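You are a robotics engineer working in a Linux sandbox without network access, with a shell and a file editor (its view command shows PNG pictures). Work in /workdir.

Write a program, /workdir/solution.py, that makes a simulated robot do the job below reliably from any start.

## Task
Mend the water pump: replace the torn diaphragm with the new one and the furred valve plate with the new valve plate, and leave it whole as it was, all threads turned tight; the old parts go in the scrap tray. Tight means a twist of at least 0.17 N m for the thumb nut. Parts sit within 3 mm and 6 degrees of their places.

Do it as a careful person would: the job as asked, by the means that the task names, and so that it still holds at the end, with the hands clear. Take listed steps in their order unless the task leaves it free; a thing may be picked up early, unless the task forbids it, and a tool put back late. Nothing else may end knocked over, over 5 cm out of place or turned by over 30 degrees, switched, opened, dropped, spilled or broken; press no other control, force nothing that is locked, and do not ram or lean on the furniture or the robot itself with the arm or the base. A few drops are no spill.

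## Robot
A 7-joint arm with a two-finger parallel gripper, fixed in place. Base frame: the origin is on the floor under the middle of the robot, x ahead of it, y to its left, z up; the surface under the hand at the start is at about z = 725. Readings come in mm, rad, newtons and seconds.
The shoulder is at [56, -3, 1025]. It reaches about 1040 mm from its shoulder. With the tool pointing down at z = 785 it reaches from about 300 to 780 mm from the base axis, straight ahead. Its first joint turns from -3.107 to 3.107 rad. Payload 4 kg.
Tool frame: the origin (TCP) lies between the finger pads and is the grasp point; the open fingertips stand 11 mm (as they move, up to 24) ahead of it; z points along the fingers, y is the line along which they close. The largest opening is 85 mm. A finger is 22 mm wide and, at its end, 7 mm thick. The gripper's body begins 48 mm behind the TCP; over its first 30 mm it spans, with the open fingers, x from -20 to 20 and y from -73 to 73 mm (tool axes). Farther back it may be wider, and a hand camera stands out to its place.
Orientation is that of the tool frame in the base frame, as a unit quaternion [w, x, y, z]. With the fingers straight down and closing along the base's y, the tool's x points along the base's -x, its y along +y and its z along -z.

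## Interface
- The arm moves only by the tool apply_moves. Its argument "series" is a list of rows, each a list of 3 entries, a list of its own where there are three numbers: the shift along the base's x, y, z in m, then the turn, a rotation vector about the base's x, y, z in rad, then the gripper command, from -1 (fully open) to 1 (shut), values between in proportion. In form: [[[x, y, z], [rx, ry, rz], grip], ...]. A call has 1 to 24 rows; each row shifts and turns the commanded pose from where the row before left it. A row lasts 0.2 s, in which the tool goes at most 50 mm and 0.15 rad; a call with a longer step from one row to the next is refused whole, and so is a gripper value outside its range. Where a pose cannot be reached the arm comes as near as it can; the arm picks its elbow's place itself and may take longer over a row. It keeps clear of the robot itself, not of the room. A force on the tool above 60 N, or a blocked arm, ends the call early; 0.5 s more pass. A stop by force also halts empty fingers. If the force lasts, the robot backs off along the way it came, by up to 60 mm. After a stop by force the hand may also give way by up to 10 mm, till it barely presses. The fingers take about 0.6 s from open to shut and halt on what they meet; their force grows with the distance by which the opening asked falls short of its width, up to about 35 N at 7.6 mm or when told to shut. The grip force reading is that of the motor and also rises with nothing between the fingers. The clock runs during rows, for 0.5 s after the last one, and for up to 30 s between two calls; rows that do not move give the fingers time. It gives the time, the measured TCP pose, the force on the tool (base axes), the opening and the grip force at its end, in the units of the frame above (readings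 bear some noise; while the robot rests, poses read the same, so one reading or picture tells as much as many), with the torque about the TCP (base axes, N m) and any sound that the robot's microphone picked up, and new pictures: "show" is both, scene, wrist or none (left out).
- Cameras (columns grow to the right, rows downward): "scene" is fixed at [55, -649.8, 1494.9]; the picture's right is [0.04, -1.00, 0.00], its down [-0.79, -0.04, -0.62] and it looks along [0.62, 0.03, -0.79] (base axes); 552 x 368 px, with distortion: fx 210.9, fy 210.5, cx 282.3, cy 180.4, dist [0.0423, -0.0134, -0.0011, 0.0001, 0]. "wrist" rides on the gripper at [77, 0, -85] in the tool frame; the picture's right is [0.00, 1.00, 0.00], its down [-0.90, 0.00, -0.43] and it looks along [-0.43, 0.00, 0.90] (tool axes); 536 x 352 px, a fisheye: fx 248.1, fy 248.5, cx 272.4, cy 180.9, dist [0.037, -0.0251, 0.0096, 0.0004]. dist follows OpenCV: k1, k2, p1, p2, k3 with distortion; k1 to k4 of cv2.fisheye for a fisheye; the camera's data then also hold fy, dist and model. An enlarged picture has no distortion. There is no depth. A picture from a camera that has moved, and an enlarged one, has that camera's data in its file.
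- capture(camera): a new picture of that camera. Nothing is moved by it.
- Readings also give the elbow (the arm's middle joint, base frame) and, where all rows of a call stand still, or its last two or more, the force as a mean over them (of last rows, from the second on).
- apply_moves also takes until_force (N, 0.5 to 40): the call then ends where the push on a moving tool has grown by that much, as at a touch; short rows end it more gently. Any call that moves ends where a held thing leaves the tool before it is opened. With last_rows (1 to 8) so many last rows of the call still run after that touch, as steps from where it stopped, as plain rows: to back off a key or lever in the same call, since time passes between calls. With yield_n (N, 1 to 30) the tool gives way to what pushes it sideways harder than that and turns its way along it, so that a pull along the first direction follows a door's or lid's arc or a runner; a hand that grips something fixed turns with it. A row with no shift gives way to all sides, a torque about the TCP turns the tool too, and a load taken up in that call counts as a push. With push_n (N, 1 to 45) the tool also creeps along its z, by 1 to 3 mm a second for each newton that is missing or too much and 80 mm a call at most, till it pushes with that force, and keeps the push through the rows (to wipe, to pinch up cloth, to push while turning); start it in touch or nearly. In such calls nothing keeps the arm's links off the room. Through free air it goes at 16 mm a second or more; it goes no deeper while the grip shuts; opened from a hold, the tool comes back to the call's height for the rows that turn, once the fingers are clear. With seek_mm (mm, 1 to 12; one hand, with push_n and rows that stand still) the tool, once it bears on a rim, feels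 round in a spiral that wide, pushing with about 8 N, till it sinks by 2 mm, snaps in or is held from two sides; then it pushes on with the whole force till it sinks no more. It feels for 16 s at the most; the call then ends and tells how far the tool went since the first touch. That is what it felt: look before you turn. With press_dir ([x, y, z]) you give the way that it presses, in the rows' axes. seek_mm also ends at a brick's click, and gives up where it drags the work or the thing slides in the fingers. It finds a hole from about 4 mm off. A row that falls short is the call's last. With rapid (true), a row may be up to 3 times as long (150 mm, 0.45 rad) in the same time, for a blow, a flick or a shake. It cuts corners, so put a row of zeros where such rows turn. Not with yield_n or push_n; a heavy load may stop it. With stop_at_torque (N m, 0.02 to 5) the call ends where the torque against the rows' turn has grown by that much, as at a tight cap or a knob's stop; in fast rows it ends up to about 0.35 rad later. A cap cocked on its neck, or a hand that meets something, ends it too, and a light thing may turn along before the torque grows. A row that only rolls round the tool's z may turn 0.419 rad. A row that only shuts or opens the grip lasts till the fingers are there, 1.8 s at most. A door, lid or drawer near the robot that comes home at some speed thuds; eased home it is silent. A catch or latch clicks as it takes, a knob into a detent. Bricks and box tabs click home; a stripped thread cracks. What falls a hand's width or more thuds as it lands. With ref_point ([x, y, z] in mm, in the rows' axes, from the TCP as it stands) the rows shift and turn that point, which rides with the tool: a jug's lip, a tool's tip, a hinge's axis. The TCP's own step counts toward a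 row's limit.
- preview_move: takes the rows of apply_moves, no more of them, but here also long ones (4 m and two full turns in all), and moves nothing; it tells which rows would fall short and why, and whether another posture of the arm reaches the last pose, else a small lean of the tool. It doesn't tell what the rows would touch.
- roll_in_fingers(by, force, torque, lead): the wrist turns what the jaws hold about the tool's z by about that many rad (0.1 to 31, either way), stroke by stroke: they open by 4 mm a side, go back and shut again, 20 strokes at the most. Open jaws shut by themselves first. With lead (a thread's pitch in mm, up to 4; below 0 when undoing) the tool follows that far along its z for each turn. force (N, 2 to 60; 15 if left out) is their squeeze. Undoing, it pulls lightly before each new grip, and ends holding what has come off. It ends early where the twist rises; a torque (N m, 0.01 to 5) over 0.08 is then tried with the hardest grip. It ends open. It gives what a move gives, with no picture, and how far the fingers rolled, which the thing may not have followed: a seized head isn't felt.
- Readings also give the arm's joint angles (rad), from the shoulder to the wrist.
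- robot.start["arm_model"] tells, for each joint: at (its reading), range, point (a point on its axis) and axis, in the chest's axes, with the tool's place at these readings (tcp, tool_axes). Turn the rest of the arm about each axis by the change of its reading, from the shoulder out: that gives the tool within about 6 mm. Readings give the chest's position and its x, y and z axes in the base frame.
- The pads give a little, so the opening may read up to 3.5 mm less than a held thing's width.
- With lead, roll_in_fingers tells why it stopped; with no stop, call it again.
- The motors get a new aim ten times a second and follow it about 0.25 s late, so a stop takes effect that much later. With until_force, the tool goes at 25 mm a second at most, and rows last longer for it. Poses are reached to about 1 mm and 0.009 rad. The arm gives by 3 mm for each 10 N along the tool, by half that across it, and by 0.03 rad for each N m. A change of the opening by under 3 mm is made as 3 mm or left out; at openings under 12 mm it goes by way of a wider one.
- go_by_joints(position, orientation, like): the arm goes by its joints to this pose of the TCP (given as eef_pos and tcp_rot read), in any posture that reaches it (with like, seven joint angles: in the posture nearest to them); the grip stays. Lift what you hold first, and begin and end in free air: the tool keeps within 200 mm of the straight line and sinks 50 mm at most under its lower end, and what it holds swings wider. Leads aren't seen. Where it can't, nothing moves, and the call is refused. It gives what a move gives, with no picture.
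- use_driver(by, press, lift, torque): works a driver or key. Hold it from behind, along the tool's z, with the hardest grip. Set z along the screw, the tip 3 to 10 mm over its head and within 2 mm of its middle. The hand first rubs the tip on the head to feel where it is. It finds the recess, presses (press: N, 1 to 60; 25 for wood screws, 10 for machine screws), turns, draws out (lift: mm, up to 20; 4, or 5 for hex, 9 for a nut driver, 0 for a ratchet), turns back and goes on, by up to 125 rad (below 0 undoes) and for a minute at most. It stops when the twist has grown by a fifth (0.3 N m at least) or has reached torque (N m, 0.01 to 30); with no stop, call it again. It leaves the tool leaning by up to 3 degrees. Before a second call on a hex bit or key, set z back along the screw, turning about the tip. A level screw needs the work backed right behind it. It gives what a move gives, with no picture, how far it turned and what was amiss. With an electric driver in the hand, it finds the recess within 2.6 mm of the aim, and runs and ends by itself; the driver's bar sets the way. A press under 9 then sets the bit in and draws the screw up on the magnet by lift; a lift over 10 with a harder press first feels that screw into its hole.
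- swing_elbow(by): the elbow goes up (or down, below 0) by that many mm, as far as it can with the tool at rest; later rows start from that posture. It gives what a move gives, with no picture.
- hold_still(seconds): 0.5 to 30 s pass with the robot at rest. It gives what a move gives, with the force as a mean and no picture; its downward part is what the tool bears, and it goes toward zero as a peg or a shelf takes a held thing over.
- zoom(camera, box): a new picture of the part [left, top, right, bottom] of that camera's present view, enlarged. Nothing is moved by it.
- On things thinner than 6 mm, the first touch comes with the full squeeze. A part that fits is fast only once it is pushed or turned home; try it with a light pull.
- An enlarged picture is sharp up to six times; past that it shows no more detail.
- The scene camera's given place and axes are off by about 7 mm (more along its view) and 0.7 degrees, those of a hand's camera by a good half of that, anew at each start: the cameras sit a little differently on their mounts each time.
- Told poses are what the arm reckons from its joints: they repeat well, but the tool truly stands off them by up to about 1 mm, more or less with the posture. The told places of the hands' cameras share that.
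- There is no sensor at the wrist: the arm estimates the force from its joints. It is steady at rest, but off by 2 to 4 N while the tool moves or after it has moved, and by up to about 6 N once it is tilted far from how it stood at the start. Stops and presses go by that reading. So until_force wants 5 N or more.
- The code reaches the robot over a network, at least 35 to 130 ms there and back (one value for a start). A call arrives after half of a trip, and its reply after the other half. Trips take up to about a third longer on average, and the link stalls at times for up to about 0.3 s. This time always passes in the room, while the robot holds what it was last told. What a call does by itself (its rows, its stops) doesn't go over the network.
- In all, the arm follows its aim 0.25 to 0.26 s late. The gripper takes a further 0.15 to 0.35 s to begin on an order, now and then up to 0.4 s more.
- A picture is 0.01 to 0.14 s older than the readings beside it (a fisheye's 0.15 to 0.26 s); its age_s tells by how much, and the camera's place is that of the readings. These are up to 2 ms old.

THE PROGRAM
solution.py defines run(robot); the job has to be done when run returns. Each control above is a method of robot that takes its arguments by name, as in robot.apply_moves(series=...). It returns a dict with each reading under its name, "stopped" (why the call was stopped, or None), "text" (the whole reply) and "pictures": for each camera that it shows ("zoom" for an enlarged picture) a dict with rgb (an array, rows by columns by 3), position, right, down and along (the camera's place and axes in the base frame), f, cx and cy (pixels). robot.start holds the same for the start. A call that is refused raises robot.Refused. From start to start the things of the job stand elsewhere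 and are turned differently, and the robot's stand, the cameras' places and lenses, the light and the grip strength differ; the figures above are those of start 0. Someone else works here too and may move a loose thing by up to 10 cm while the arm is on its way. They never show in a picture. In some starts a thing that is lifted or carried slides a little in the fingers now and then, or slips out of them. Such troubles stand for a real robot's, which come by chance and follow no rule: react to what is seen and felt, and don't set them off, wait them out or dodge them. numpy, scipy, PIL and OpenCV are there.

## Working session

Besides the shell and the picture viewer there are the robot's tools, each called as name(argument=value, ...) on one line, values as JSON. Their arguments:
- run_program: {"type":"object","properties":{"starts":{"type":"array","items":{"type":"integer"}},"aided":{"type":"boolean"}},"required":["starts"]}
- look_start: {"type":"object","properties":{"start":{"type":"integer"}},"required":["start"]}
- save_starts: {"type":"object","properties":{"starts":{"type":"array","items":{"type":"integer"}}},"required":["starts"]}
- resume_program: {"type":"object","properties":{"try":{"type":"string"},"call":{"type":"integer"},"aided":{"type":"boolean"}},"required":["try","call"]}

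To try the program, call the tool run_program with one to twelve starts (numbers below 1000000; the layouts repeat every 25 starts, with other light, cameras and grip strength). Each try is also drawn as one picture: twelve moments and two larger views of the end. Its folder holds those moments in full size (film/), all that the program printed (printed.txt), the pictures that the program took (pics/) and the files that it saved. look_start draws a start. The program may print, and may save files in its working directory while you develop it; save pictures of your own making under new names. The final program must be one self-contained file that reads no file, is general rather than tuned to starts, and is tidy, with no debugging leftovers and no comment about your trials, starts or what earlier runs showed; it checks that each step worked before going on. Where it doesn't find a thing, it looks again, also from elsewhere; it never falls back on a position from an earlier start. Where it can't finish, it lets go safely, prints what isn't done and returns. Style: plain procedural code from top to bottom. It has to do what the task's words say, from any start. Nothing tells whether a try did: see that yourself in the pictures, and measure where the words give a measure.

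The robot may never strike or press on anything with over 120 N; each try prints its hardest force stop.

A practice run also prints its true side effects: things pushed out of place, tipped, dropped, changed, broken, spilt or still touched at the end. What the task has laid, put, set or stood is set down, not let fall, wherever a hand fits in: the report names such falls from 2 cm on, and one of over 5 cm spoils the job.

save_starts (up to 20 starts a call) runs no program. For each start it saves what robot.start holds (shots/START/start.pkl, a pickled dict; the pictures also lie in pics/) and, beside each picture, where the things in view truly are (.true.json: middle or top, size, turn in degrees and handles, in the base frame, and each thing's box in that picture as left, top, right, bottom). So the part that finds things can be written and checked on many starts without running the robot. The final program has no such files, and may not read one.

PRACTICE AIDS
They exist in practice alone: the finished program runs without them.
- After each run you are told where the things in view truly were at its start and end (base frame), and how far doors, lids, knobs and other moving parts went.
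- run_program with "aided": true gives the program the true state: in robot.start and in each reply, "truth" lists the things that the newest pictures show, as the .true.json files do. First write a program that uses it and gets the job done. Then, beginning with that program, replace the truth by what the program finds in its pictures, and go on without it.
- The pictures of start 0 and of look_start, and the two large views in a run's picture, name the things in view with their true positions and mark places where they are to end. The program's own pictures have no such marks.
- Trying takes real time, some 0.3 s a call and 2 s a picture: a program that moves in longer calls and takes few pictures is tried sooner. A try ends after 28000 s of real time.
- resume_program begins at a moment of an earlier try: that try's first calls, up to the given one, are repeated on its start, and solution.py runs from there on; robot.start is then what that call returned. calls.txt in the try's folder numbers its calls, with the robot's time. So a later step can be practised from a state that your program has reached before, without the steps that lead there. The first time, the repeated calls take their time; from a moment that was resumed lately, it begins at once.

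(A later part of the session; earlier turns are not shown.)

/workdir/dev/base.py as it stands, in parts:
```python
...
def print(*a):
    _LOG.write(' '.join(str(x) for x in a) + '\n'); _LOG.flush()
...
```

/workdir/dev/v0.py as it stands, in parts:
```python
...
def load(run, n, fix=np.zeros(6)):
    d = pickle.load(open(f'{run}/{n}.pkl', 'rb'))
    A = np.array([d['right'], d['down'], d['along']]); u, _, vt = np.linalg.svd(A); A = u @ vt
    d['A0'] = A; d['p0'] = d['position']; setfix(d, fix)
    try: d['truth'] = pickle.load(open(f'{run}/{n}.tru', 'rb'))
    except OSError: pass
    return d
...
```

```bash
cd /workdir && cat dev/e5.py && cat dev/v0.py && cat dev/v1.py && cat dev/mont.py && cat dev/cl.sh
```

```text
import json
def run(robot):
    init(robot); S['scene'] = robot.start['pictures']['scene']; t0 = time.time()
    U = np.array([1, -1, 0]) / 2**.5; V = np.array([1, 1, 0]) / 2**.5; UP = np.array([0, 0, 1.])
    P = np.array(truth(robot.start, 'pump head')[0]['centre']); P = U * round(P @ U / 5) * 5 + V * round(P @ V / 5) * 5
    news = [np.array(truth(robot.start, n)[0]['centre']) for n in ('new diaphragm', 'new valve plate')]
    tray = truth(robot.start, 'scrap')[0]
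    spots = []
    for u, v in [(-20, 170), (-110, 170), (-20, 260), (-110, 260), (-125, 85), (-125, 0), (-125, -85), (-110, 340), (-20, 340), (-125, -170)]:
        q = P + u * U + v * V
        if all(np.linalg.norm((q - n)[:2]) > 85 for n in news) and np.hypot(q[0] - 60, q[1]) < 690: spots.append(q)
    H = np.radians(-45)
    go(P - 110 * U + UP * 1000, hand(H)); cap('wrist', 'survey0'); cap('scene', 'survey_s')
    for i, h in enumerate([0, 1.3, 2.6, -1.3, -2.6]):
        R = hand(H + h); r = go(P + UP * 915 - R[:, 0] * 15 - 12 * U, R, hold=1); print(brief(r)); snap(P + UP * 860, 62, f'cal{i}')
    go(P + UP * 900, hand(H), g=gcmd(20)); r = toz(872, step=2, until_force=6); print('touch', brief(r)); zt = r['eef_pos'][2]
    toz(905)
    studs = [P + 30 * (a * U + b * V) for a, b in [(-1, -1), (1, 1), (1, -1), (-1, 1)]]
    zg = zt + 1.5
    for k, N in enumerate(studs):
        r = go(N + UP * 900, hand(az(N) - 2.5), g=gcmd(36))
        r = go(R=S['R'] @ Rz(r['joint angles'][6] + 2.85))
        r = fine(N + UP * zg); print('nut', k, brief(r))
        for i in range(10):
            r = rows([(Z3, Z3, 1)] + [(Z3, [0, 0, 0.405], 1)] * 14); print(i, brief(r), tr(r, 'thumb nut', N))
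            if i >= 6:
                z0 = r['eef_pos'][2]
                r = rows([([0, 0, 1.5], Z3, 1)] * 2 + [(Z3, Z3, 1)]); print('   up', brief(r), tr(r, 'thumb nut', N))
                if r['eef_pos'][2] - z0 > 1.7: break
                r = rows([([0, 0, -3], Z3, 1)])
            r = rows([(Z3, Z3, gcmd(32))] + [(Z3, [0, 0, -0.405], gcmd(32))] * 14); print('   ', brief(r))
        S['R'] = Rz(0.405 * 14) @ S['R']; S['p'] = S['p'] + [0, 0, 3]
        toz(912, step=8)
        Q = spots[k + 1]
        r = go(Q + UP * 912, hand(H)); r = inhand(f'nuth{k}', 12, 22); print('carried', brief(S['last']), tr(r, 'thumb nut', Q))
        toz(zg - 121 + 8); r = toz(zg - 121 - 6, step=1.5, until_force=5); print('set', brief(r), tr(r, 'thumb nut', Q))
        grip(40); toz(800); r = snap(Q + UP * 745, 28, f'nutt{k}'); print(tr(r, 'thumb nut', Q), time.time() - t0)
        toz(905)
    # head
    go(P + UP * 905 - 20 * U, hand(H), g=gcmd(48)); snap(P + UP * 850, 62, 'nonuts')
    go(P + UP * 895); fine(P + UP * (zt - 16)); r = grip(0); print('head', brief(r)); inhand('headh0', 18, 58)
    r = dz(55, step=4, until_force=15); print('lift', brief(r), tr(r, 'pump head'))
    inhand('headh1', 18, 58)
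    Q = spots[0]
    go([Q[0], Q[1], S['p'][2]], step=25); toz(zt - 16 - 82 + 8); r = dz(-14, step=1.5, until_force=6); print('set', brief(r), tr(r, 'pump head'))
    grip(48); toz(825); go(S['p'] - 20 * U); snap(Q + UP * 765, 62, 'headt'); toz(905)
    T = np.array(tray['top']); a = np.radians(tray['yaw'] + 90); L = np.array([np.cos(a), np.sin(a), 0])
    if L @ (T - [60, 0, 0]) < 0: L = -L
    for k, (z, off) in enumerate([(817, 14), (807, -50)]):
        go(P + UP * 890 - 25 * U, hand(H), g=gcmd(72)); r = snap(P + UP * 835, 62, f'open{k}'); print(alltruth(r)); snap(P + UP * 820, 70, f'opens{k}', 'scene')
        Q = T + L * off; lean = lean_for(Q + UP * 90); print('lean', lean)
        R = hand(H, lean); go(P + UP * 885, R)
        hgt = 1.5 + 11 * np.sin(lean); o = UP * hgt - R[:, 2] * 19.3 + R[:, 0] * (8 * np.sin(lean))
        fine(P + UP * z + o); r = grip(0); print('old', k, brief(r)); inhand(f'oldh{k}', 12, 40)
        r = dz(30, step=4, until_force=15); print('lift', brief(r)); toz(890)
        R2 = hand(az(Q), lean); o = R2 @ R.T @ o
        go((S['p'] + Q + o) * [.5, .5, 0] + UP * 885, R2, step=30)
        go(Q + o + UP * 60, R2, step=30); cap('wrist', f'tray{k}'); dz(-30); r = dz(-36, step=2, until_force=6); print('set', brief(r)); grip(66); r = dz(60); print(alltruth(r))
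        r = snap(T, 100, f'trayz{k}')
        go((S['p'] + P) * [.5, .5, 0] + UP * 890)
    go(P + UP * 890 - 25 * U, hand(H), g=gcmd(72)); r = snap(P + UP * 830, 62, 'bare'); snap(P + UP * 820, 18, 'pin'); snap(studs[0] + UP * 845, 14, 'stud')
    for k, (nm, z, th) in enumerate([('new diaphragm', 807, 10), ('new valve plate', 817, 12)]):
        r = robot.capture(camera='wrist'); t = (truth(r, nm) or truth(robot.start, nm))[0]; Q = np.array(t['centre']); Q[2] = 725
        lean = lean_for(Q + UP * 90); R = hand(az(Q) if lean else H, lean); print('lean', lean)
        o = UP * (1.5 + 11 * np.sin(lean)) - R[:, 2] * 19.3 + R[:, 0] * (8 * np.sin(lean))
        go(Q + o + UP * 150 - R[:, 0] * [30, 30, 0], R, g=gcmd(76)); go(Q + o + UP * 60 - R[:, 0] * [20, 20, 0]); r = snap(Q + UP * th, 42, f'newt{k}')
        t = (truth(r, nm) or [t])[0]; print(t); Q = np.array(t['centre']); Q[2] = 725
        go(Q + o + UP * 25); fine(Q + o); r = grip(0); print(nm, brief(r)); inhand(f'newh{k}', 12, 40)
        dz(20, step=10); go(Q + o + UP * 150 - R[:, 0] * [30, 30, 0], step=30)
        R2 = hand(H, lean); o = R2 @ R.T @ o
        go(P + o + UP * 865, R2, step=30); r = inhand(f'newi{k}', 12, 40); c = tr(r, nm); print(c)
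        if c: o = o + (P - c[0][0]) * [1, 1, 0]
        fine(P + o + UP * 842)
        r = go(P + o + UP * (z - 4), step=1.5, until_force=7); print('ins', brief(r), tr(r, nm))
        if r['eef_pos'][2] > z + o[2] + 3:
            r = sync(rows([(Z3, Z3, 1)] * 3, push_n=10, seek_mm=3, press_dir=[0, 0, -1])); show(r); print(tr(r, nm))
        grip(70); r = toz(890); print(tr(r, nm))
        go(P + UP * 890 - 25 * U, hand(H)); snap(P + UP * 830, 62, f'in{k}')
    Q = spots[0]
    go(Q + UP * 900, hand(H), g=gcmd(48)); r = toz(820); print(tr(r, 'pump head')); fine(Q + UP * (zt - 16 - 82)); r = grip(0); print('head', brief(r)); inhand('headh2', 18, 58)
    toz(zt - 16 + 55, step=25); go(P + UP * S['p'][2], step=25); fine(P + UP * (zt - 16 + 48)); r = inhand('headh3', 18, 58); print(tr(r, 'pump head'))
    r = toz(zt - 20, step=2.2, until_force=8); print('ins', brief(r), tr(r, 'pump head'))
    if r['eef_pos'][2] > zt - 14:
        r = sync(rows([(Z3, Z3, 1)] * 3, push_n=12, seek_mm=3)); show(r); print(tr(r, 'pump head'))
    grip(48); r = toz(905); print(alltruth(r), time.time() - t0)
    for k, N in enumerate(studs):
        Q = spots[k + 1]
        go(Q + UP * 905, hand(H), g=gcmd(40)); r = toz(790); print(tr(r, 'thumb nut', Q)); fine(Q + UP * (zg - 121)); r = grip(0); inhand(f'nutg{k}', 12, 22)
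        toz(912, step=30); go(N + UP * 912, hand(az(N) - 2.5), step=30); r = go(R=S['R'] @ Rz(S['last']['joint angles'][6] - 2.85)); fine(N + UP * (zg + 9)); r = inhand(f'nuti{k}', 12, 22); print('over', brief(S['last']), tr(r, 'thumb nut', N))
        r = toz(zg - 4, step=1, until_force=6); print('ins', brief(r), tr(r, 'thumb nut', N))
        if r['eef_pos'][2] > zg + 2.5:
            r = sync(rows([(Z3, Z3, 1)] * 3, push_n=8, seek_mm=3)); show(r); print(tr(r, 'thumb nut', N))
        toz(zg - 0.5)
        for i in range(9 if k % 2 else 6):
            r = rows([(Z3, Z3, 1)] + [(Z3, [0, 0, -0.405], 1)] * 14, stop_at_torque=0.25); print(i, brief(r), tr(r, 'thumb nut', N))
            if r['stopped']: show(r); break
            r = rows([(Z3, Z3, gcmd(32))] + [(Z3, [0, 0, 0.405], gcmd(32))] * 14); print('   ', brief(r))
        r = sync(robot.roll_in_fingers(by=12, force=20, lead=1.0, torque=0.3)); show(r); print(tr(r, 'thumb nut', N))
        S['g'] = gcmd(40); toz(905); print(time.time() - t0)
    go(P + UP * 905 - 20 * U, hand(H)); r = snap(P + UP * 850, 62, 'end'); print(alltruth(r))
import numpy as np, cv2, pickle, glob
from scipy.spatial.transform import Rotation
from scipy.optimize import least_squares
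from scipy.ndimage import map_coordinates
UP = np.array([0., 0., 1.])
U = np.array([1, -1, 0]) / 2**.5; V = np.array([1, 1, 0]) / 2**.5
def turn(v): return Rotation.from_rotvec(v).as_matrix()
def load(run, n, fix=np.zeros(6)):
    d = pickle.load(open(f'{run}/{n}.pkl', 'rb'))
    A = np.array([d['right'], d['down'], d['along']]); u, _, vt = np.linalg.svd(A); A = u @ vt
    d['A0'] = A; d['p0'] = d['position']; setfix(d, fix)
    try: d['truth'] = pickle.load(open(f'{run}/{n}.tru', 'rb'))
    except OSError: pass
    return d
def setfix(d, fix):
    d['eye'] = d['p0'] + fix[:3] @ d['A0']; d['axes'] = turn(fix[3:]).T @ d['A0']
def project(c, P):
    X = (P - c['eye']) @ c['axes'].T
    return np.stack([c['cx'] + c['f'] * X[..., 0] / X[..., 2], c['cy'] + c['f'] * X[..., 1] / X[..., 2]], -1)
def pumpxy(run):
    f = f'{run}/cal0.tru'; P = np.array([t for t in pickle.load(open(f, 'rb')) if t['name'] == 'pump head'][0]['centre'])
    return U * round(P @ U / 5) * 5 + V * round(P @ V / 5) * 5
def ortho(c, C, half, res, yaw=0):
    g = np.arange(-half, half + res / 2, res); X, Y = np.meshgrid(g, g)
    P = np.stack([X, Y, 0 * X], -1) @ turn(UP * yaw).T + C
    uv = project(c, P).astype(np.float32)
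    return cv2.remap(c['rgb'], uv[..., 0], uv[..., 1], cv2.INTER_LINEAR)
def hole(c, C, r=3.5):
    res = .15; im = np.log(ortho(c, C, 24, res).astype(np.float32).mean(2) + 15)
    g = np.arange(-11, 11 + res / 2, res); R = np.hypot(*np.meshgrid(g, g)); T = ((R > r) & (R < r + 3)).astype(np.float32); T /= T.sum(); T2 = ((R < r) & (R > r - 1.5)).astype(np.float32); T -= T2 / T2.sum()
    s = cv2.filter2D(im, -1, T); n = im.shape[0] // 2; k = int(9 / res); s = s[n - k:n + k + 1, n - k:n + k + 1]; j, i = np.unravel_index(s.argmax(), s.shape)
    c0 = np.array([i - k, j - k]) * res; im = cv2.GaussianBlur(ortho(c, C, 24, res).astype(np.float32).mean(2), (0, 0), 1.2)
    a = np.linspace(0, 2 * np.pi, 72, endpoint=False); N = np.stack([np.cos(a), np.sin(a)], -1); rr = r + np.arange(-.8, .8, .02)
    Q = (c0 + N[:, None] * rr[None, :, None]) / res + n; pr = map_coordinates(im, [Q[..., 1], Q[..., 0]], order=3); E = c0 + N * rr[np.gradient(pr, axis=1).argmax(1)][:, None]
    f = least_squares(lambda x: np.linalg.norm(E - x[:2], axis=1) - x[2], [*c0, r], loss='cauchy', f_scale=.15).x
    return C + [f[0], f[1], 0], f[2]
def calib(run, verbose=False):
    P = pumpxy(run); N = np.array([P + 30 * (a * U + b * V) + 865 * UP for a, b in [(-1, -1), (1, 1), (1, -1), (-1, 1)]])
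    cs = [load(run, f'cal{i}') for i in range(5)]; obs = []; rs = []
    for c in cs:
        for k in range(4):
            uv = project(c, N[k]); h, w = c['rgb'].shape[:2]
            if min(uv[0], uv[1], w - uv[0], h - uv[1]) < 35: continue
            Q, r = hole(c, N[k]); obs.append((c, k, project(c, Q))); rs.append(r)
    def f(x):
        for c in cs: setfix(c, x[:6])
        M = (N - P) @ turn(UP * x[8]).T + P + [x[6], x[7], 0]
        return np.concatenate([(project(c, M[k]) - uv) / c['f'] * 140 for c, k, uv in obs] + [x[3:6] * 10])
    s = least_squares(f, np.zeros(9), loss='soft_l1', f_scale=.3, x_scale=[1, 1, 1, .01, .01, .01, 1, 1, .01]); s = least_squares(f, s.x, loss='cauchy', f_scale=.3, x_scale=[1, 1, 1, .01, .01, .01, 1, 1, .01])
    if verbose: print(run[5:], len(obs), 'dt', s.x[:3].round(1), 'dr', np.degrees(s.x[3:6]).round(2), 'pump', s.x[6:8].round(2), np.degrees(s.x[8]).round(2), 'res', np.percentile(np.abs(s.fun), [50, 90, 100]).round(2), 'r', np.median(rs).round(2))
    return s.x
if __name__ == '__main__':
    out = {run: calib(run, True) for run in sorted(glob.glob('runs/00[78]*'))}
    pickle.dump(out, open('dev/fix.pkl', 'wb'))
from v0 import *
from PIL import Image
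FX = pickle.load(open('dev/fix.pkl', 'rb')); run = 'runs/007_start5'; x = FX[run]; P = pumpxy(run) + [x[6], x[7], 0]; yaw = np.radians(-135) + x[8]
def tile(n, C, half, grid):
    c = load(run, n, x[:6]); res = half * 2 / 540; im = ortho(c, C, half, res, yaw)[:540, :540].copy(); im = (255 * (im / 255.) ** .7).astype(np.uint8)
    o = im.copy()
    for g in np.arange(-(half // grid) * grid, half, grid):
        k = int(round((g + half) / res)); cv2.line(o, (k, 0), (k, 540), (0, 255, 255), 1); cv2.line(o, (0, k), (540, k), (0, 255, 255), 1)
    im = cv2.addWeighted(im, .78, o, .22, 0); cv2.putText(im, f'{n} z={C[2]} grid {grid}', (5, 15), 0, .5, (255, 255, 0)); return im
def th(n, name): return np.array([t for t in load(run, n)['truth'] if t['name'] == name][0]['centre']) * [1, 1, 0]
T = [tile('bare', P + UP * 731, 90, 10), tile('bare', P + UP * 807, 50, 10), tile('bare', P + UP * 851, 50, 10), tile('headt', th('headt', 'pump head') + UP * 775, 30, 2), tile('headt', th('headt', 'pump head') + UP * 758, 55, 5), tile('open0', P + UP * 829, 35, 5)]
Image.fromarray(np.vstack([np.hstack(T[:3]), np.hstack(T[3:])])).save('pics/m1.png')
import sys
from PIL import Image
out, cols, size = sys.argv[1], int(sys.argv[2]), int(sys.argv[3])
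fs = sys.argv[4:]
ims = [Image.open(f).convert('RGB') for f in fs]
ims = [im.resize((int(im.width*size/max(im.size)), int(im.height*size/max(im.size))), Image.LANCZOS) for im in ims]
h = max(im.height for im in ims)
W = Image.new('RGB', (size*cols, h*((len(fs)+cols-1)//cols)))
for i, im in enumerate(ims): W.paste(im, ((i%cols)*size, (i//cols)*h))
W.save(out)
sed -E 's/ q=\[[^]]*\]//; s/ gf=[0-9.]+//; s/ stop=None//; s/\.0([],)])/\1/g; s/; the commanded pose[^[|]*//; s/the force on the tool changed by as much as was asked/FORCE/; s/stopped in //; s/joint angles: \[[^]]*\] \|//; s/tcp_rot: \[[^]]*\] \|//; s/joints allow[^|]*\|//; s/mean force: \[[^]]*\] \|//; s/, /,/g'
```

```bash
cd /workdir && ls runs/007_start0 runs/008_start31 | tr '\n' ' ' && python3 dev/mont.py pics/m.png 4 480 runs/007_start5/{survey0,survey_s,cal0,cal2,nuth0,nutt0,nonuts,headh1,headt,open0,oldh0,trayz1,bare,newt0,newi0,in1}.png && cat dev/e6.py
```

```text
runs/007_start0: bare.pkl bare.png bare.tru cal0.pkl cal0.png cal0.tru cal1.pkl cal1.png cal1.tru cal2.pkl cal2.png cal2.tru cal3.pkl cal3.png cal3.tru cal4.pkl cal4.png cal4.tru calls.txt end.pkl end.png end.tru film film.png headh0.pkl headh0.png headh0.tru headh1.pkl headh1.png headh1.tru headh2.pkl headh2.png headh2.tru headh3.pkl headh3.png headh3.tru headt.pkl headt.png headt.tru in0.pkl in0.png in0.tru in1.pkl in1.png in1.tru log.txt newh0.pkl newh0.png newh0.tru newh1.pkl newh1.png newh1.tru newi0.pkl newi0.png newi0.tru newi1.pkl newi1.png newi1.tru newt0.pkl newt0.png newt0.tru newt1.pkl newt1.png newt1.tru nonuts.pkl nonuts.png nonuts.tru nutg0.pkl nutg0.png nutg0.tru nutg1.pkl nutg1.png nutg1.tru nutg2.pkl nutg2.png nutg2.tru nutg3.pkl nutg3.png nutg3.tru nuth0.pkl nuth0.png nuth0.tru nuth1.pkl nuth1.png nuth1.tru nuth2.pkl nuth2.png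 nuth2.tru nuth3.pkl nuth3.png nuth3.tru nuti0.pkl nuti0.png nuti0.tru nuti1.pkl nuti1.png nuti1.tru nuti2.pkl nuti2.png nuti2.tru nuti3.pkl nuti3.png nuti3.tru nutt0.pkl nutt0.png nutt0.tru nutt1.pkl nutt1.png nutt1.tru nutt2.pkl nutt2.png nutt2.tru nutt3.pkl nutt3.png nutt3.tru oldh0.pkl oldh0.png oldh0.tru oldh1.pkl oldh1.png oldh1.tru open0.pkl open0.png open0.tru open1.pkl open1.png open1.tru opens0.pkl opens0.png opens0.tru opens1.pkl opens1.png opens1.tru pics pin.pkl pin.png pin.tru printed.txt solution.py stud.pkl stud.png stud.tru survey0.pkl survey0.png survey_s.pkl survey_s.png tray0.pkl tray0.png tray1.pkl tray1.png trayz0.pkl trayz0.png trayz0.tru trayz1.pkl trayz1.png trayz1.tru  runs/008_start31: cal0.pkl cal0.png cal0.tru cal1.pkl cal1.png cal1.tru cal2.pkl cal2.png cal2.tru cal3.pkl cal3.png cal3.tru cal4.pkl cal4.png cal4.tru calls.txt film film.png log.txt newh0.pkl newh0.png newh0.tru newh1.pkl newh1.png newh1.tru newt0.pkl newt0.png newt0.tru newt1.pkl newt1.png newt1.tru pics printed.txt scenepump.pkl scenepump.png scenepump.tru solution.py start_scene.pkl start_scene.png start_scene.tru survey0.pkl survey0.png survey0.tru survey1.pkl survey1.png survey1.tru survey2.pkl survey2.png survey2.tru surveyz0.pkl surveyz0.png surveyz0.tru surveyz1.pkl surveyz1.png surveyz1.tru surveyz2.pkl surveyz2.png surveyz2.tru def run(robot):
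    init(robot); S['scene'] = robot.start['pictures']['scene']; t0 = time.time()
    U = np.array([1, -1, 0]) / 2**.5; V = np.array([1, 1, 0]) / 2**.5; UP = np.array([0, 0, 1.])
    P = np.array(truth(robot.start, 'pump head')[0]['centre']); P = U * round(P @ U / 5) * 5 + V * round(P @ V / 5) * 5
    H = np.radians(-45)
    save('start_scene', robot.start['pictures']['scene']); pickle.dump(robot.start['truth'], open('start_scene.tru', 'wb'))
    snap(P + UP * 850, 90, 'scenepump', 'scene')
    for i, v in enumerate([0, 200, -200]):
        Q = P + v * V - 110 * U; Q = [60, 0, 0] + (Q - [60, 0, 0]) * min(1, 620 / np.linalg.norm(Q - [60, 0, 0]))
        go(Q + UP * 1030, hand(H, 0.2), hold=1); r = cap('wrist', f'survey{i}'); pickle.dump(r['truth'], open(f'survey{i}.tru', 'wb'))
        r = robot.zoom(camera='wrist', box=[147, 0, 397, 250]); save(f'surveyz{i}', r['pictures']['zoom']); pickle.dump(r['truth'], open(f'surveyz{i}.tru', 'wb'))
    for i, h in enumerate([-2.6, -1.3, 0, 1.3, 2.6]):
        R = hand(az(P) + h); r = go(P + UP * 915 - R[:, 0] * 25 - 5 * U, R, hold=2); snap(P + UP * 860, 62, f'cal{i}')
    go(P + UP * 915, hand(az(P)))
    known = {t['name']: t for t in robot.start['truth']}
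    def rel(r, nm):
        t = truth(r, nm)
        if not t: return None
        known[nm] = t[0]
        return np.round(quat_R(r['tcp_rot']).T @ (np.array(t[0]['centre']) - r['eef_pos'])).astype(int).tolist() + [t[0]['tilt']]
    for k in range(14):
        nm = ['new diaphragm', 'new valve plate'][k % 2]
        for attempt in range(3):
            Q = np.array(known[nm]['centre']); Q[2] = 725
            lean = lean_for(Q + UP * 40); d = Q - P
            h = az(Q) if lean or np.hypot(d[0], d[1]) > 190 else np.arctan2(d[1], d[0])
            R = hand(h, lean); o = UP * (1.5 + 11 * np.sin(lean)) - R[:, 2] * 19.3 + R[:, 0] * (8 * np.sin(lean))
            back = np.array([np.cos(az(Q)), np.sin(az(Q)), 0]) * (-30 if lean else 0)
            moved = False
            for z in [160, 100, 60, 40, 25, 12, 0]:
                r = go(Q + o + UP * z + back * (z > 70), R, g=gcmd(76)); rel(r, nm)
                if np.linalg.norm((np.array(known[nm]['centre']) - Q)[:2]) > 3:
                    print('MOVED', k, nm, 'at height', z, np.array(known[nm]['centre']) - Q, r['clock']); moved = True; go(Q + o + UP * 160 + back); break
                if z == 60 and k < 2: snap(Q + UP * 10, 45, f'newt{k}')
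            if not moved: break
        r = grip(0); tg = r['clock']; log = [rel(r, nm)]
        if k < 2: inhand(f'newh{k}', 12, 40)
        step = [30, 10, 45][k % 3]
        for j, tgt in enumerate([Q + o + UP * 30, Q + o + UP * 160 + back, Q + o + UP * 160 + back - 40 * U + 100 * V, Q + o + UP * 160 + back, Q + o + UP * 8]):
            r = go(tgt, step=step); log.append(rel(r, nm))
            if r['stopped'] or r['grip_width'] < 40:
                print('SLIP', k, nm, 'leg', j, 'dt', round(r['clock'] - tg, 1), 'h', np.round(np.array(r['eef_pos']) - Q - o), r['stopped'], r['grip_width'], r.get('sound'), [l for l in r['text'].split('\n') if 'thud' in l or 'sound' in l], np.array(known[nm]['centre']) - Q, known[nm]['tilt']); break
        else:
            if None in log or np.abs(np.array(log) - log[0]).max() >= 2: print('SLIDE', k, nm, str(log).replace(' ', '')); inhand(f'slide{k}', 12, 40)
            dz(-12, step=2, until_force=6)
        grip(76); r = go(Q + o + UP * 160 + back); rel(r, nm)
    print('done', time.time() - t0)
```

View /workdir/pics/m.png

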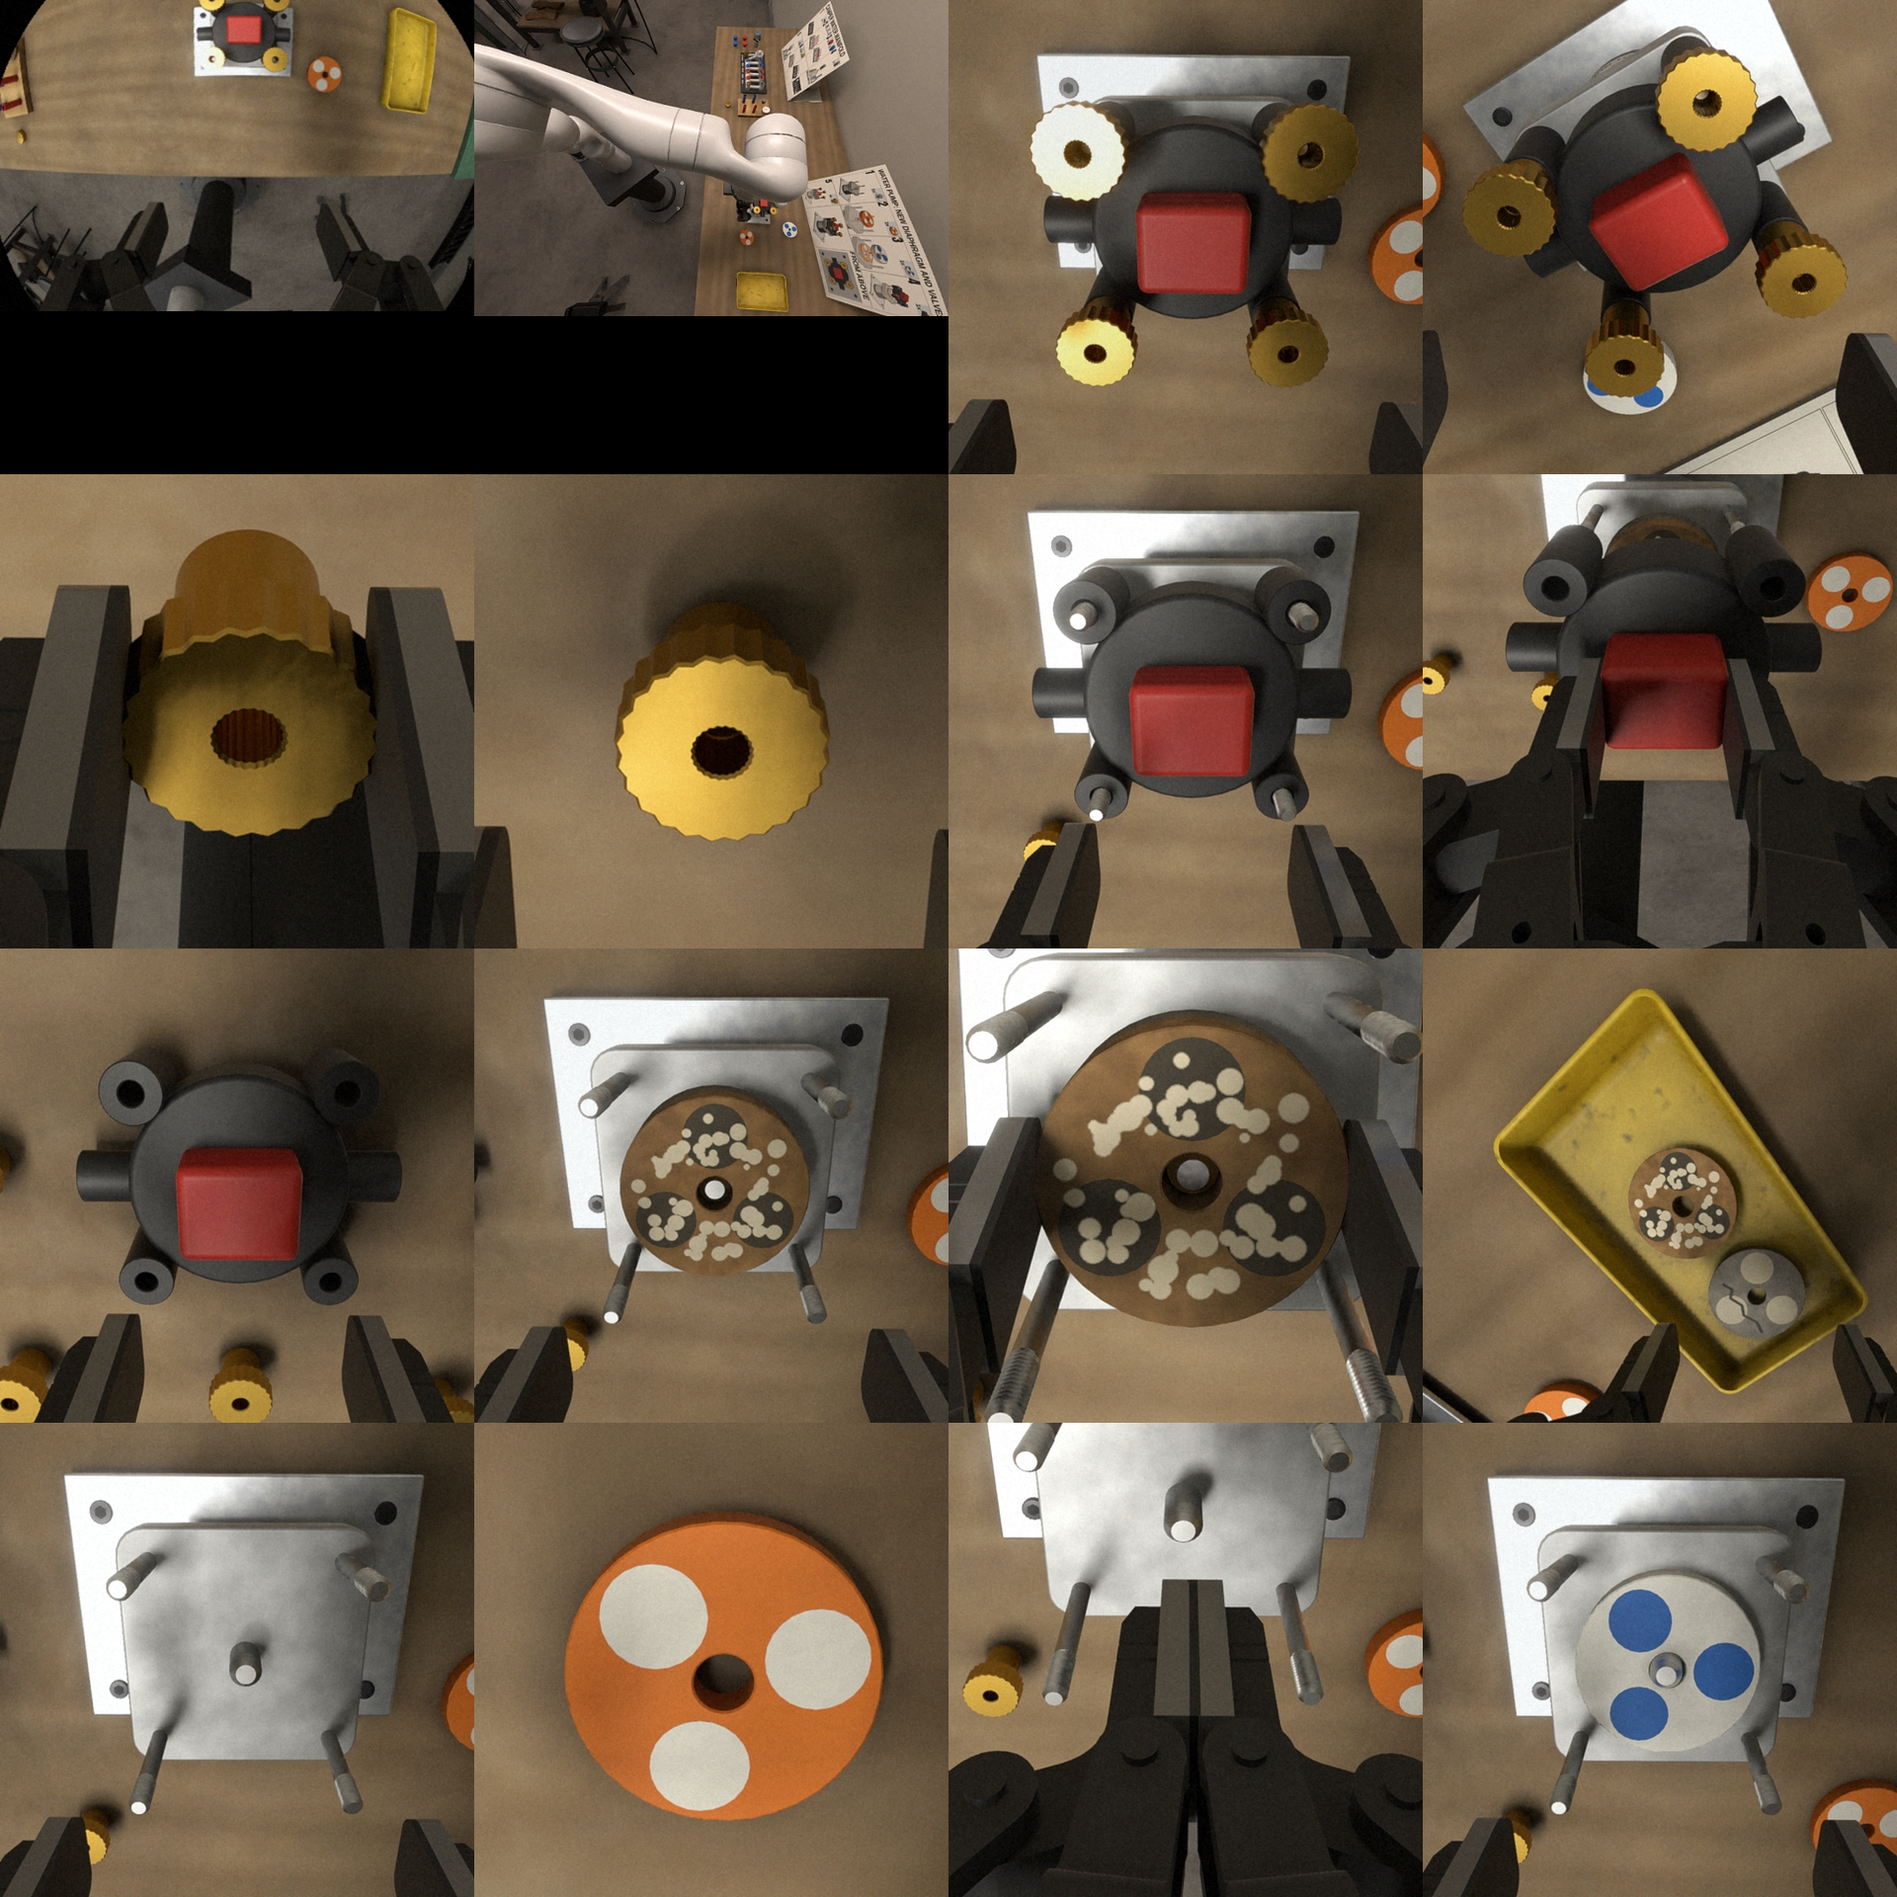

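```bash
cd /workdir && python3 dev/mont.py pics/m.png 4 500 $(for s in 25 26 2 28 29 5 31 32 33 34 35 36; do echo runs/008_start$s/start_scene.png runs/008_start$s/survey0.png; done) && python3 - <<'E'
import pickle
d=pickle.load(open('shots/3/start.pkl','rb'))
print(d.keys())
for k,v in d.items():
    if k not in('pictures','text'): print(k,v)
for c,p in d['pictures'].items(): print(c,{k:v for k,v in p.items() if k!='rgb'})
p=pickle.load(open('runs/008_start31/cal0.pkl','rb')); print({k:v for k,v in p.items() if k!='rgb'})
for t in pickle.load(open('runs/008_start31/start_scene.tru','rb')): print(t)
E
```

```text
dict_keys(['stopped', 'text', 'clock', 'eef_pos', 'tcp_rot', 'ft_force', 'ft_torque', 'grip_width', 'grasp_force', 'joint angles', 'elbow', 'chest position', 'chest axes', 'pictures', 'arm_model'])
stopped None
clock 0.0
eef_pos [452.3, -80.6, 1060.1]
tcp_rot [-0.001, 0.0, 1.0, 0.0]
ft_force [0.4, 0.0, 0.3]
ft_torque [-0.02, 0.06, 0.01]
grip_width 85.2
grasp_force 0.1
joint angles [0.12, 0.227, 0.419, 1.569, -0.094, 1.367, -2.834]
elbow [157.0, 6.1, 1433.8]
chest position [-0.0, -0.0, 1024.9]
chest axes [[1.0, 0.0, 0.0], [0.0, 1.0, 0.0], [0.0, 0.0, 1.0]]
arm_model {'at': [0.12095, 0.22689, 0.41836, 1.56888, -0.09355, 1.36677, -2.83494], 'range': [[-3.05433, 3.05433], [-2.19911, 2.19911], [-3.05433, 3.05433], [0.03491, 2.53073], [-3.05433, 3.05433], [-2.04204, 2.04204], [-3.05433, 3.05433]], 'point': [[60.0, 0.0, -128.4], [60.6, -5.3, 0.0], [108.4, -6.0, 205.0], [157.2, 5.8, 409.4], [353.5, -49.7, 366.3], [452.4, -80.9, 344.8], [452.3, -80.6, 177.3]], 'axis': [[0.0, 0.0, 1.0], [-0.1206, 0.9927, 0.0], [-0.2234, -0.0271, -0.9744], [0.2827, 0.9549, -0.0914], [-0.9333, 0.2958, 0.2037], [0.3021, 0.9533, 0.0001], [0.001, -0.0004, 1.0]], 'slides': [False, False, False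, False, False, False, False], 'tcp': [452.2, -80.6, 35.3], 'tool_axes': [[-1.0, 0.0003, 0.001], [0.0003, 1.0, 0.0004], [-0.001, 0.0004, -1.0]]}
scene {'position': array([ 221.7, -498.5, 1493.4]), 'right': array([ 0.6629, -0.7487,  0.    ]), 'down': array([-0.7185, -0.6362, -0.2811]), 'along': array([ 0.2104,  0.1863, -0.9597]), 'f': 202.2, 'cx': 282.3, 'cy': 180.4, 'fy': 201.9, 'dist': array([ 0.0423, -0.0134, -0.0011,  0.0001,  0.    ]), 'model': 'radial', 'age_s': 0.115}
wrist {'position': array([ 375.3,  -80.8, 1144.1]), 'right': array([-3.e-04,  1.e+00, -6.e-04]), 'down': array([9.032e-01, 5.000e-04, 4.292e-01]), 'along': array([ 4.292e-01, -3.000e-04, -9.032e-01]), 'f': 248.1, 'cx': 272.4, 'cy': 180.9, 'fy': 248.5, 'dist': array([ 0.037 , -0.0251,  0.0096,  0.0004]), 'model': 'fisheye', 'age_s': 0.237}
{'position': array([ 246.6, -500.7,  998.6]), 'right': array([ 0.5813,  0.8137, -0.0024]), 'down': array([ 0.7336, -0.5228,  0.4343]), 'along': array([ 0.3522, -0.2542, -0.9008]), 'f': 573.0, 'cx': 266.0, 'cy': 311.0, 'age_s': 0.196, 'eef': [309.3, -545.8, 914.6], 'q': [0.001, 0.305, 0.952, -0.001]}
{'name': 'new diaphragm', 'centre': [154.0, -634.0, 730.0], 'size': [58.0, 58.0, 10.0], 'yaw': 168.0, 'tilt': 0, 'foot_top_z': [725.0, 735.0]}
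{'name': 'new valve plate', 'centre': [183.0, -477.0, 731.0], 'size': [58.0, 58.0, 12.0], 'yaw': 86.0, 'tilt': 0, 'foot_top_z': [725.0, 737.0]}
{'name': 'pump head', 'centre': [293.0, -534.0, 832.0], 'size': [103.0, 78.0, 50.0], 'yaw': -135.0, 'tilt': 0, 'foot_top_z': [807.0, 857.0]}
{'name': 'thumb nut', 'centre': [293.0, -491.0, 852.0], 'size': [25.0, 25.0, 25.0], 'yaw': -135.0, 'tilt': 0, 'foot_top_z': [840.0, 865.0]}
{'name': 'thumb nut', 'centre': [336.0, -534.0, 852.0], 'size': [25.0, 25.0, 25.0], 'yaw': -135.0, 'tilt': 0, 'foot_top_z': [840.0, 865.0]}
{'name': 'thumb nut', 'centre': [251.0, -534.0, 852.0], 'size': [25.0, 25.0, 25.0], 'yaw': -135.0, 'tilt': 0, 'foot_top_z': [840.0, 865.0]}
{'name': 'thumb nut', 'centre': [293.0, -576.0, 852.0], 'size': [25.0, 25.0, 25.0], 'yaw': -135.0, 'tilt': 0, 'foot_top_z': [840.0, 865.0]}
{'name': 'scrap', 'top': [81.0, -746.0, 729.0], 'size': [99.0, 174.0], 'yaw': -135.0}
{'name': 'pump motor', 'centre': [293.0, -534.0, 788.0], 'size': [150.0, 110.0, 126.0], 'yaw': -135.0, 'tilt': 0, 'foot_top_z': [725.0, 851.0]}
{'name': 'red pipe', 'centre': [603.0, -148.0, 763.0], 'size': [16.0, 16.0, 65.0], 'yaw': -135.0, 'tilt': 0, 'foot_top_z': [731.0, 796.0]}
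```

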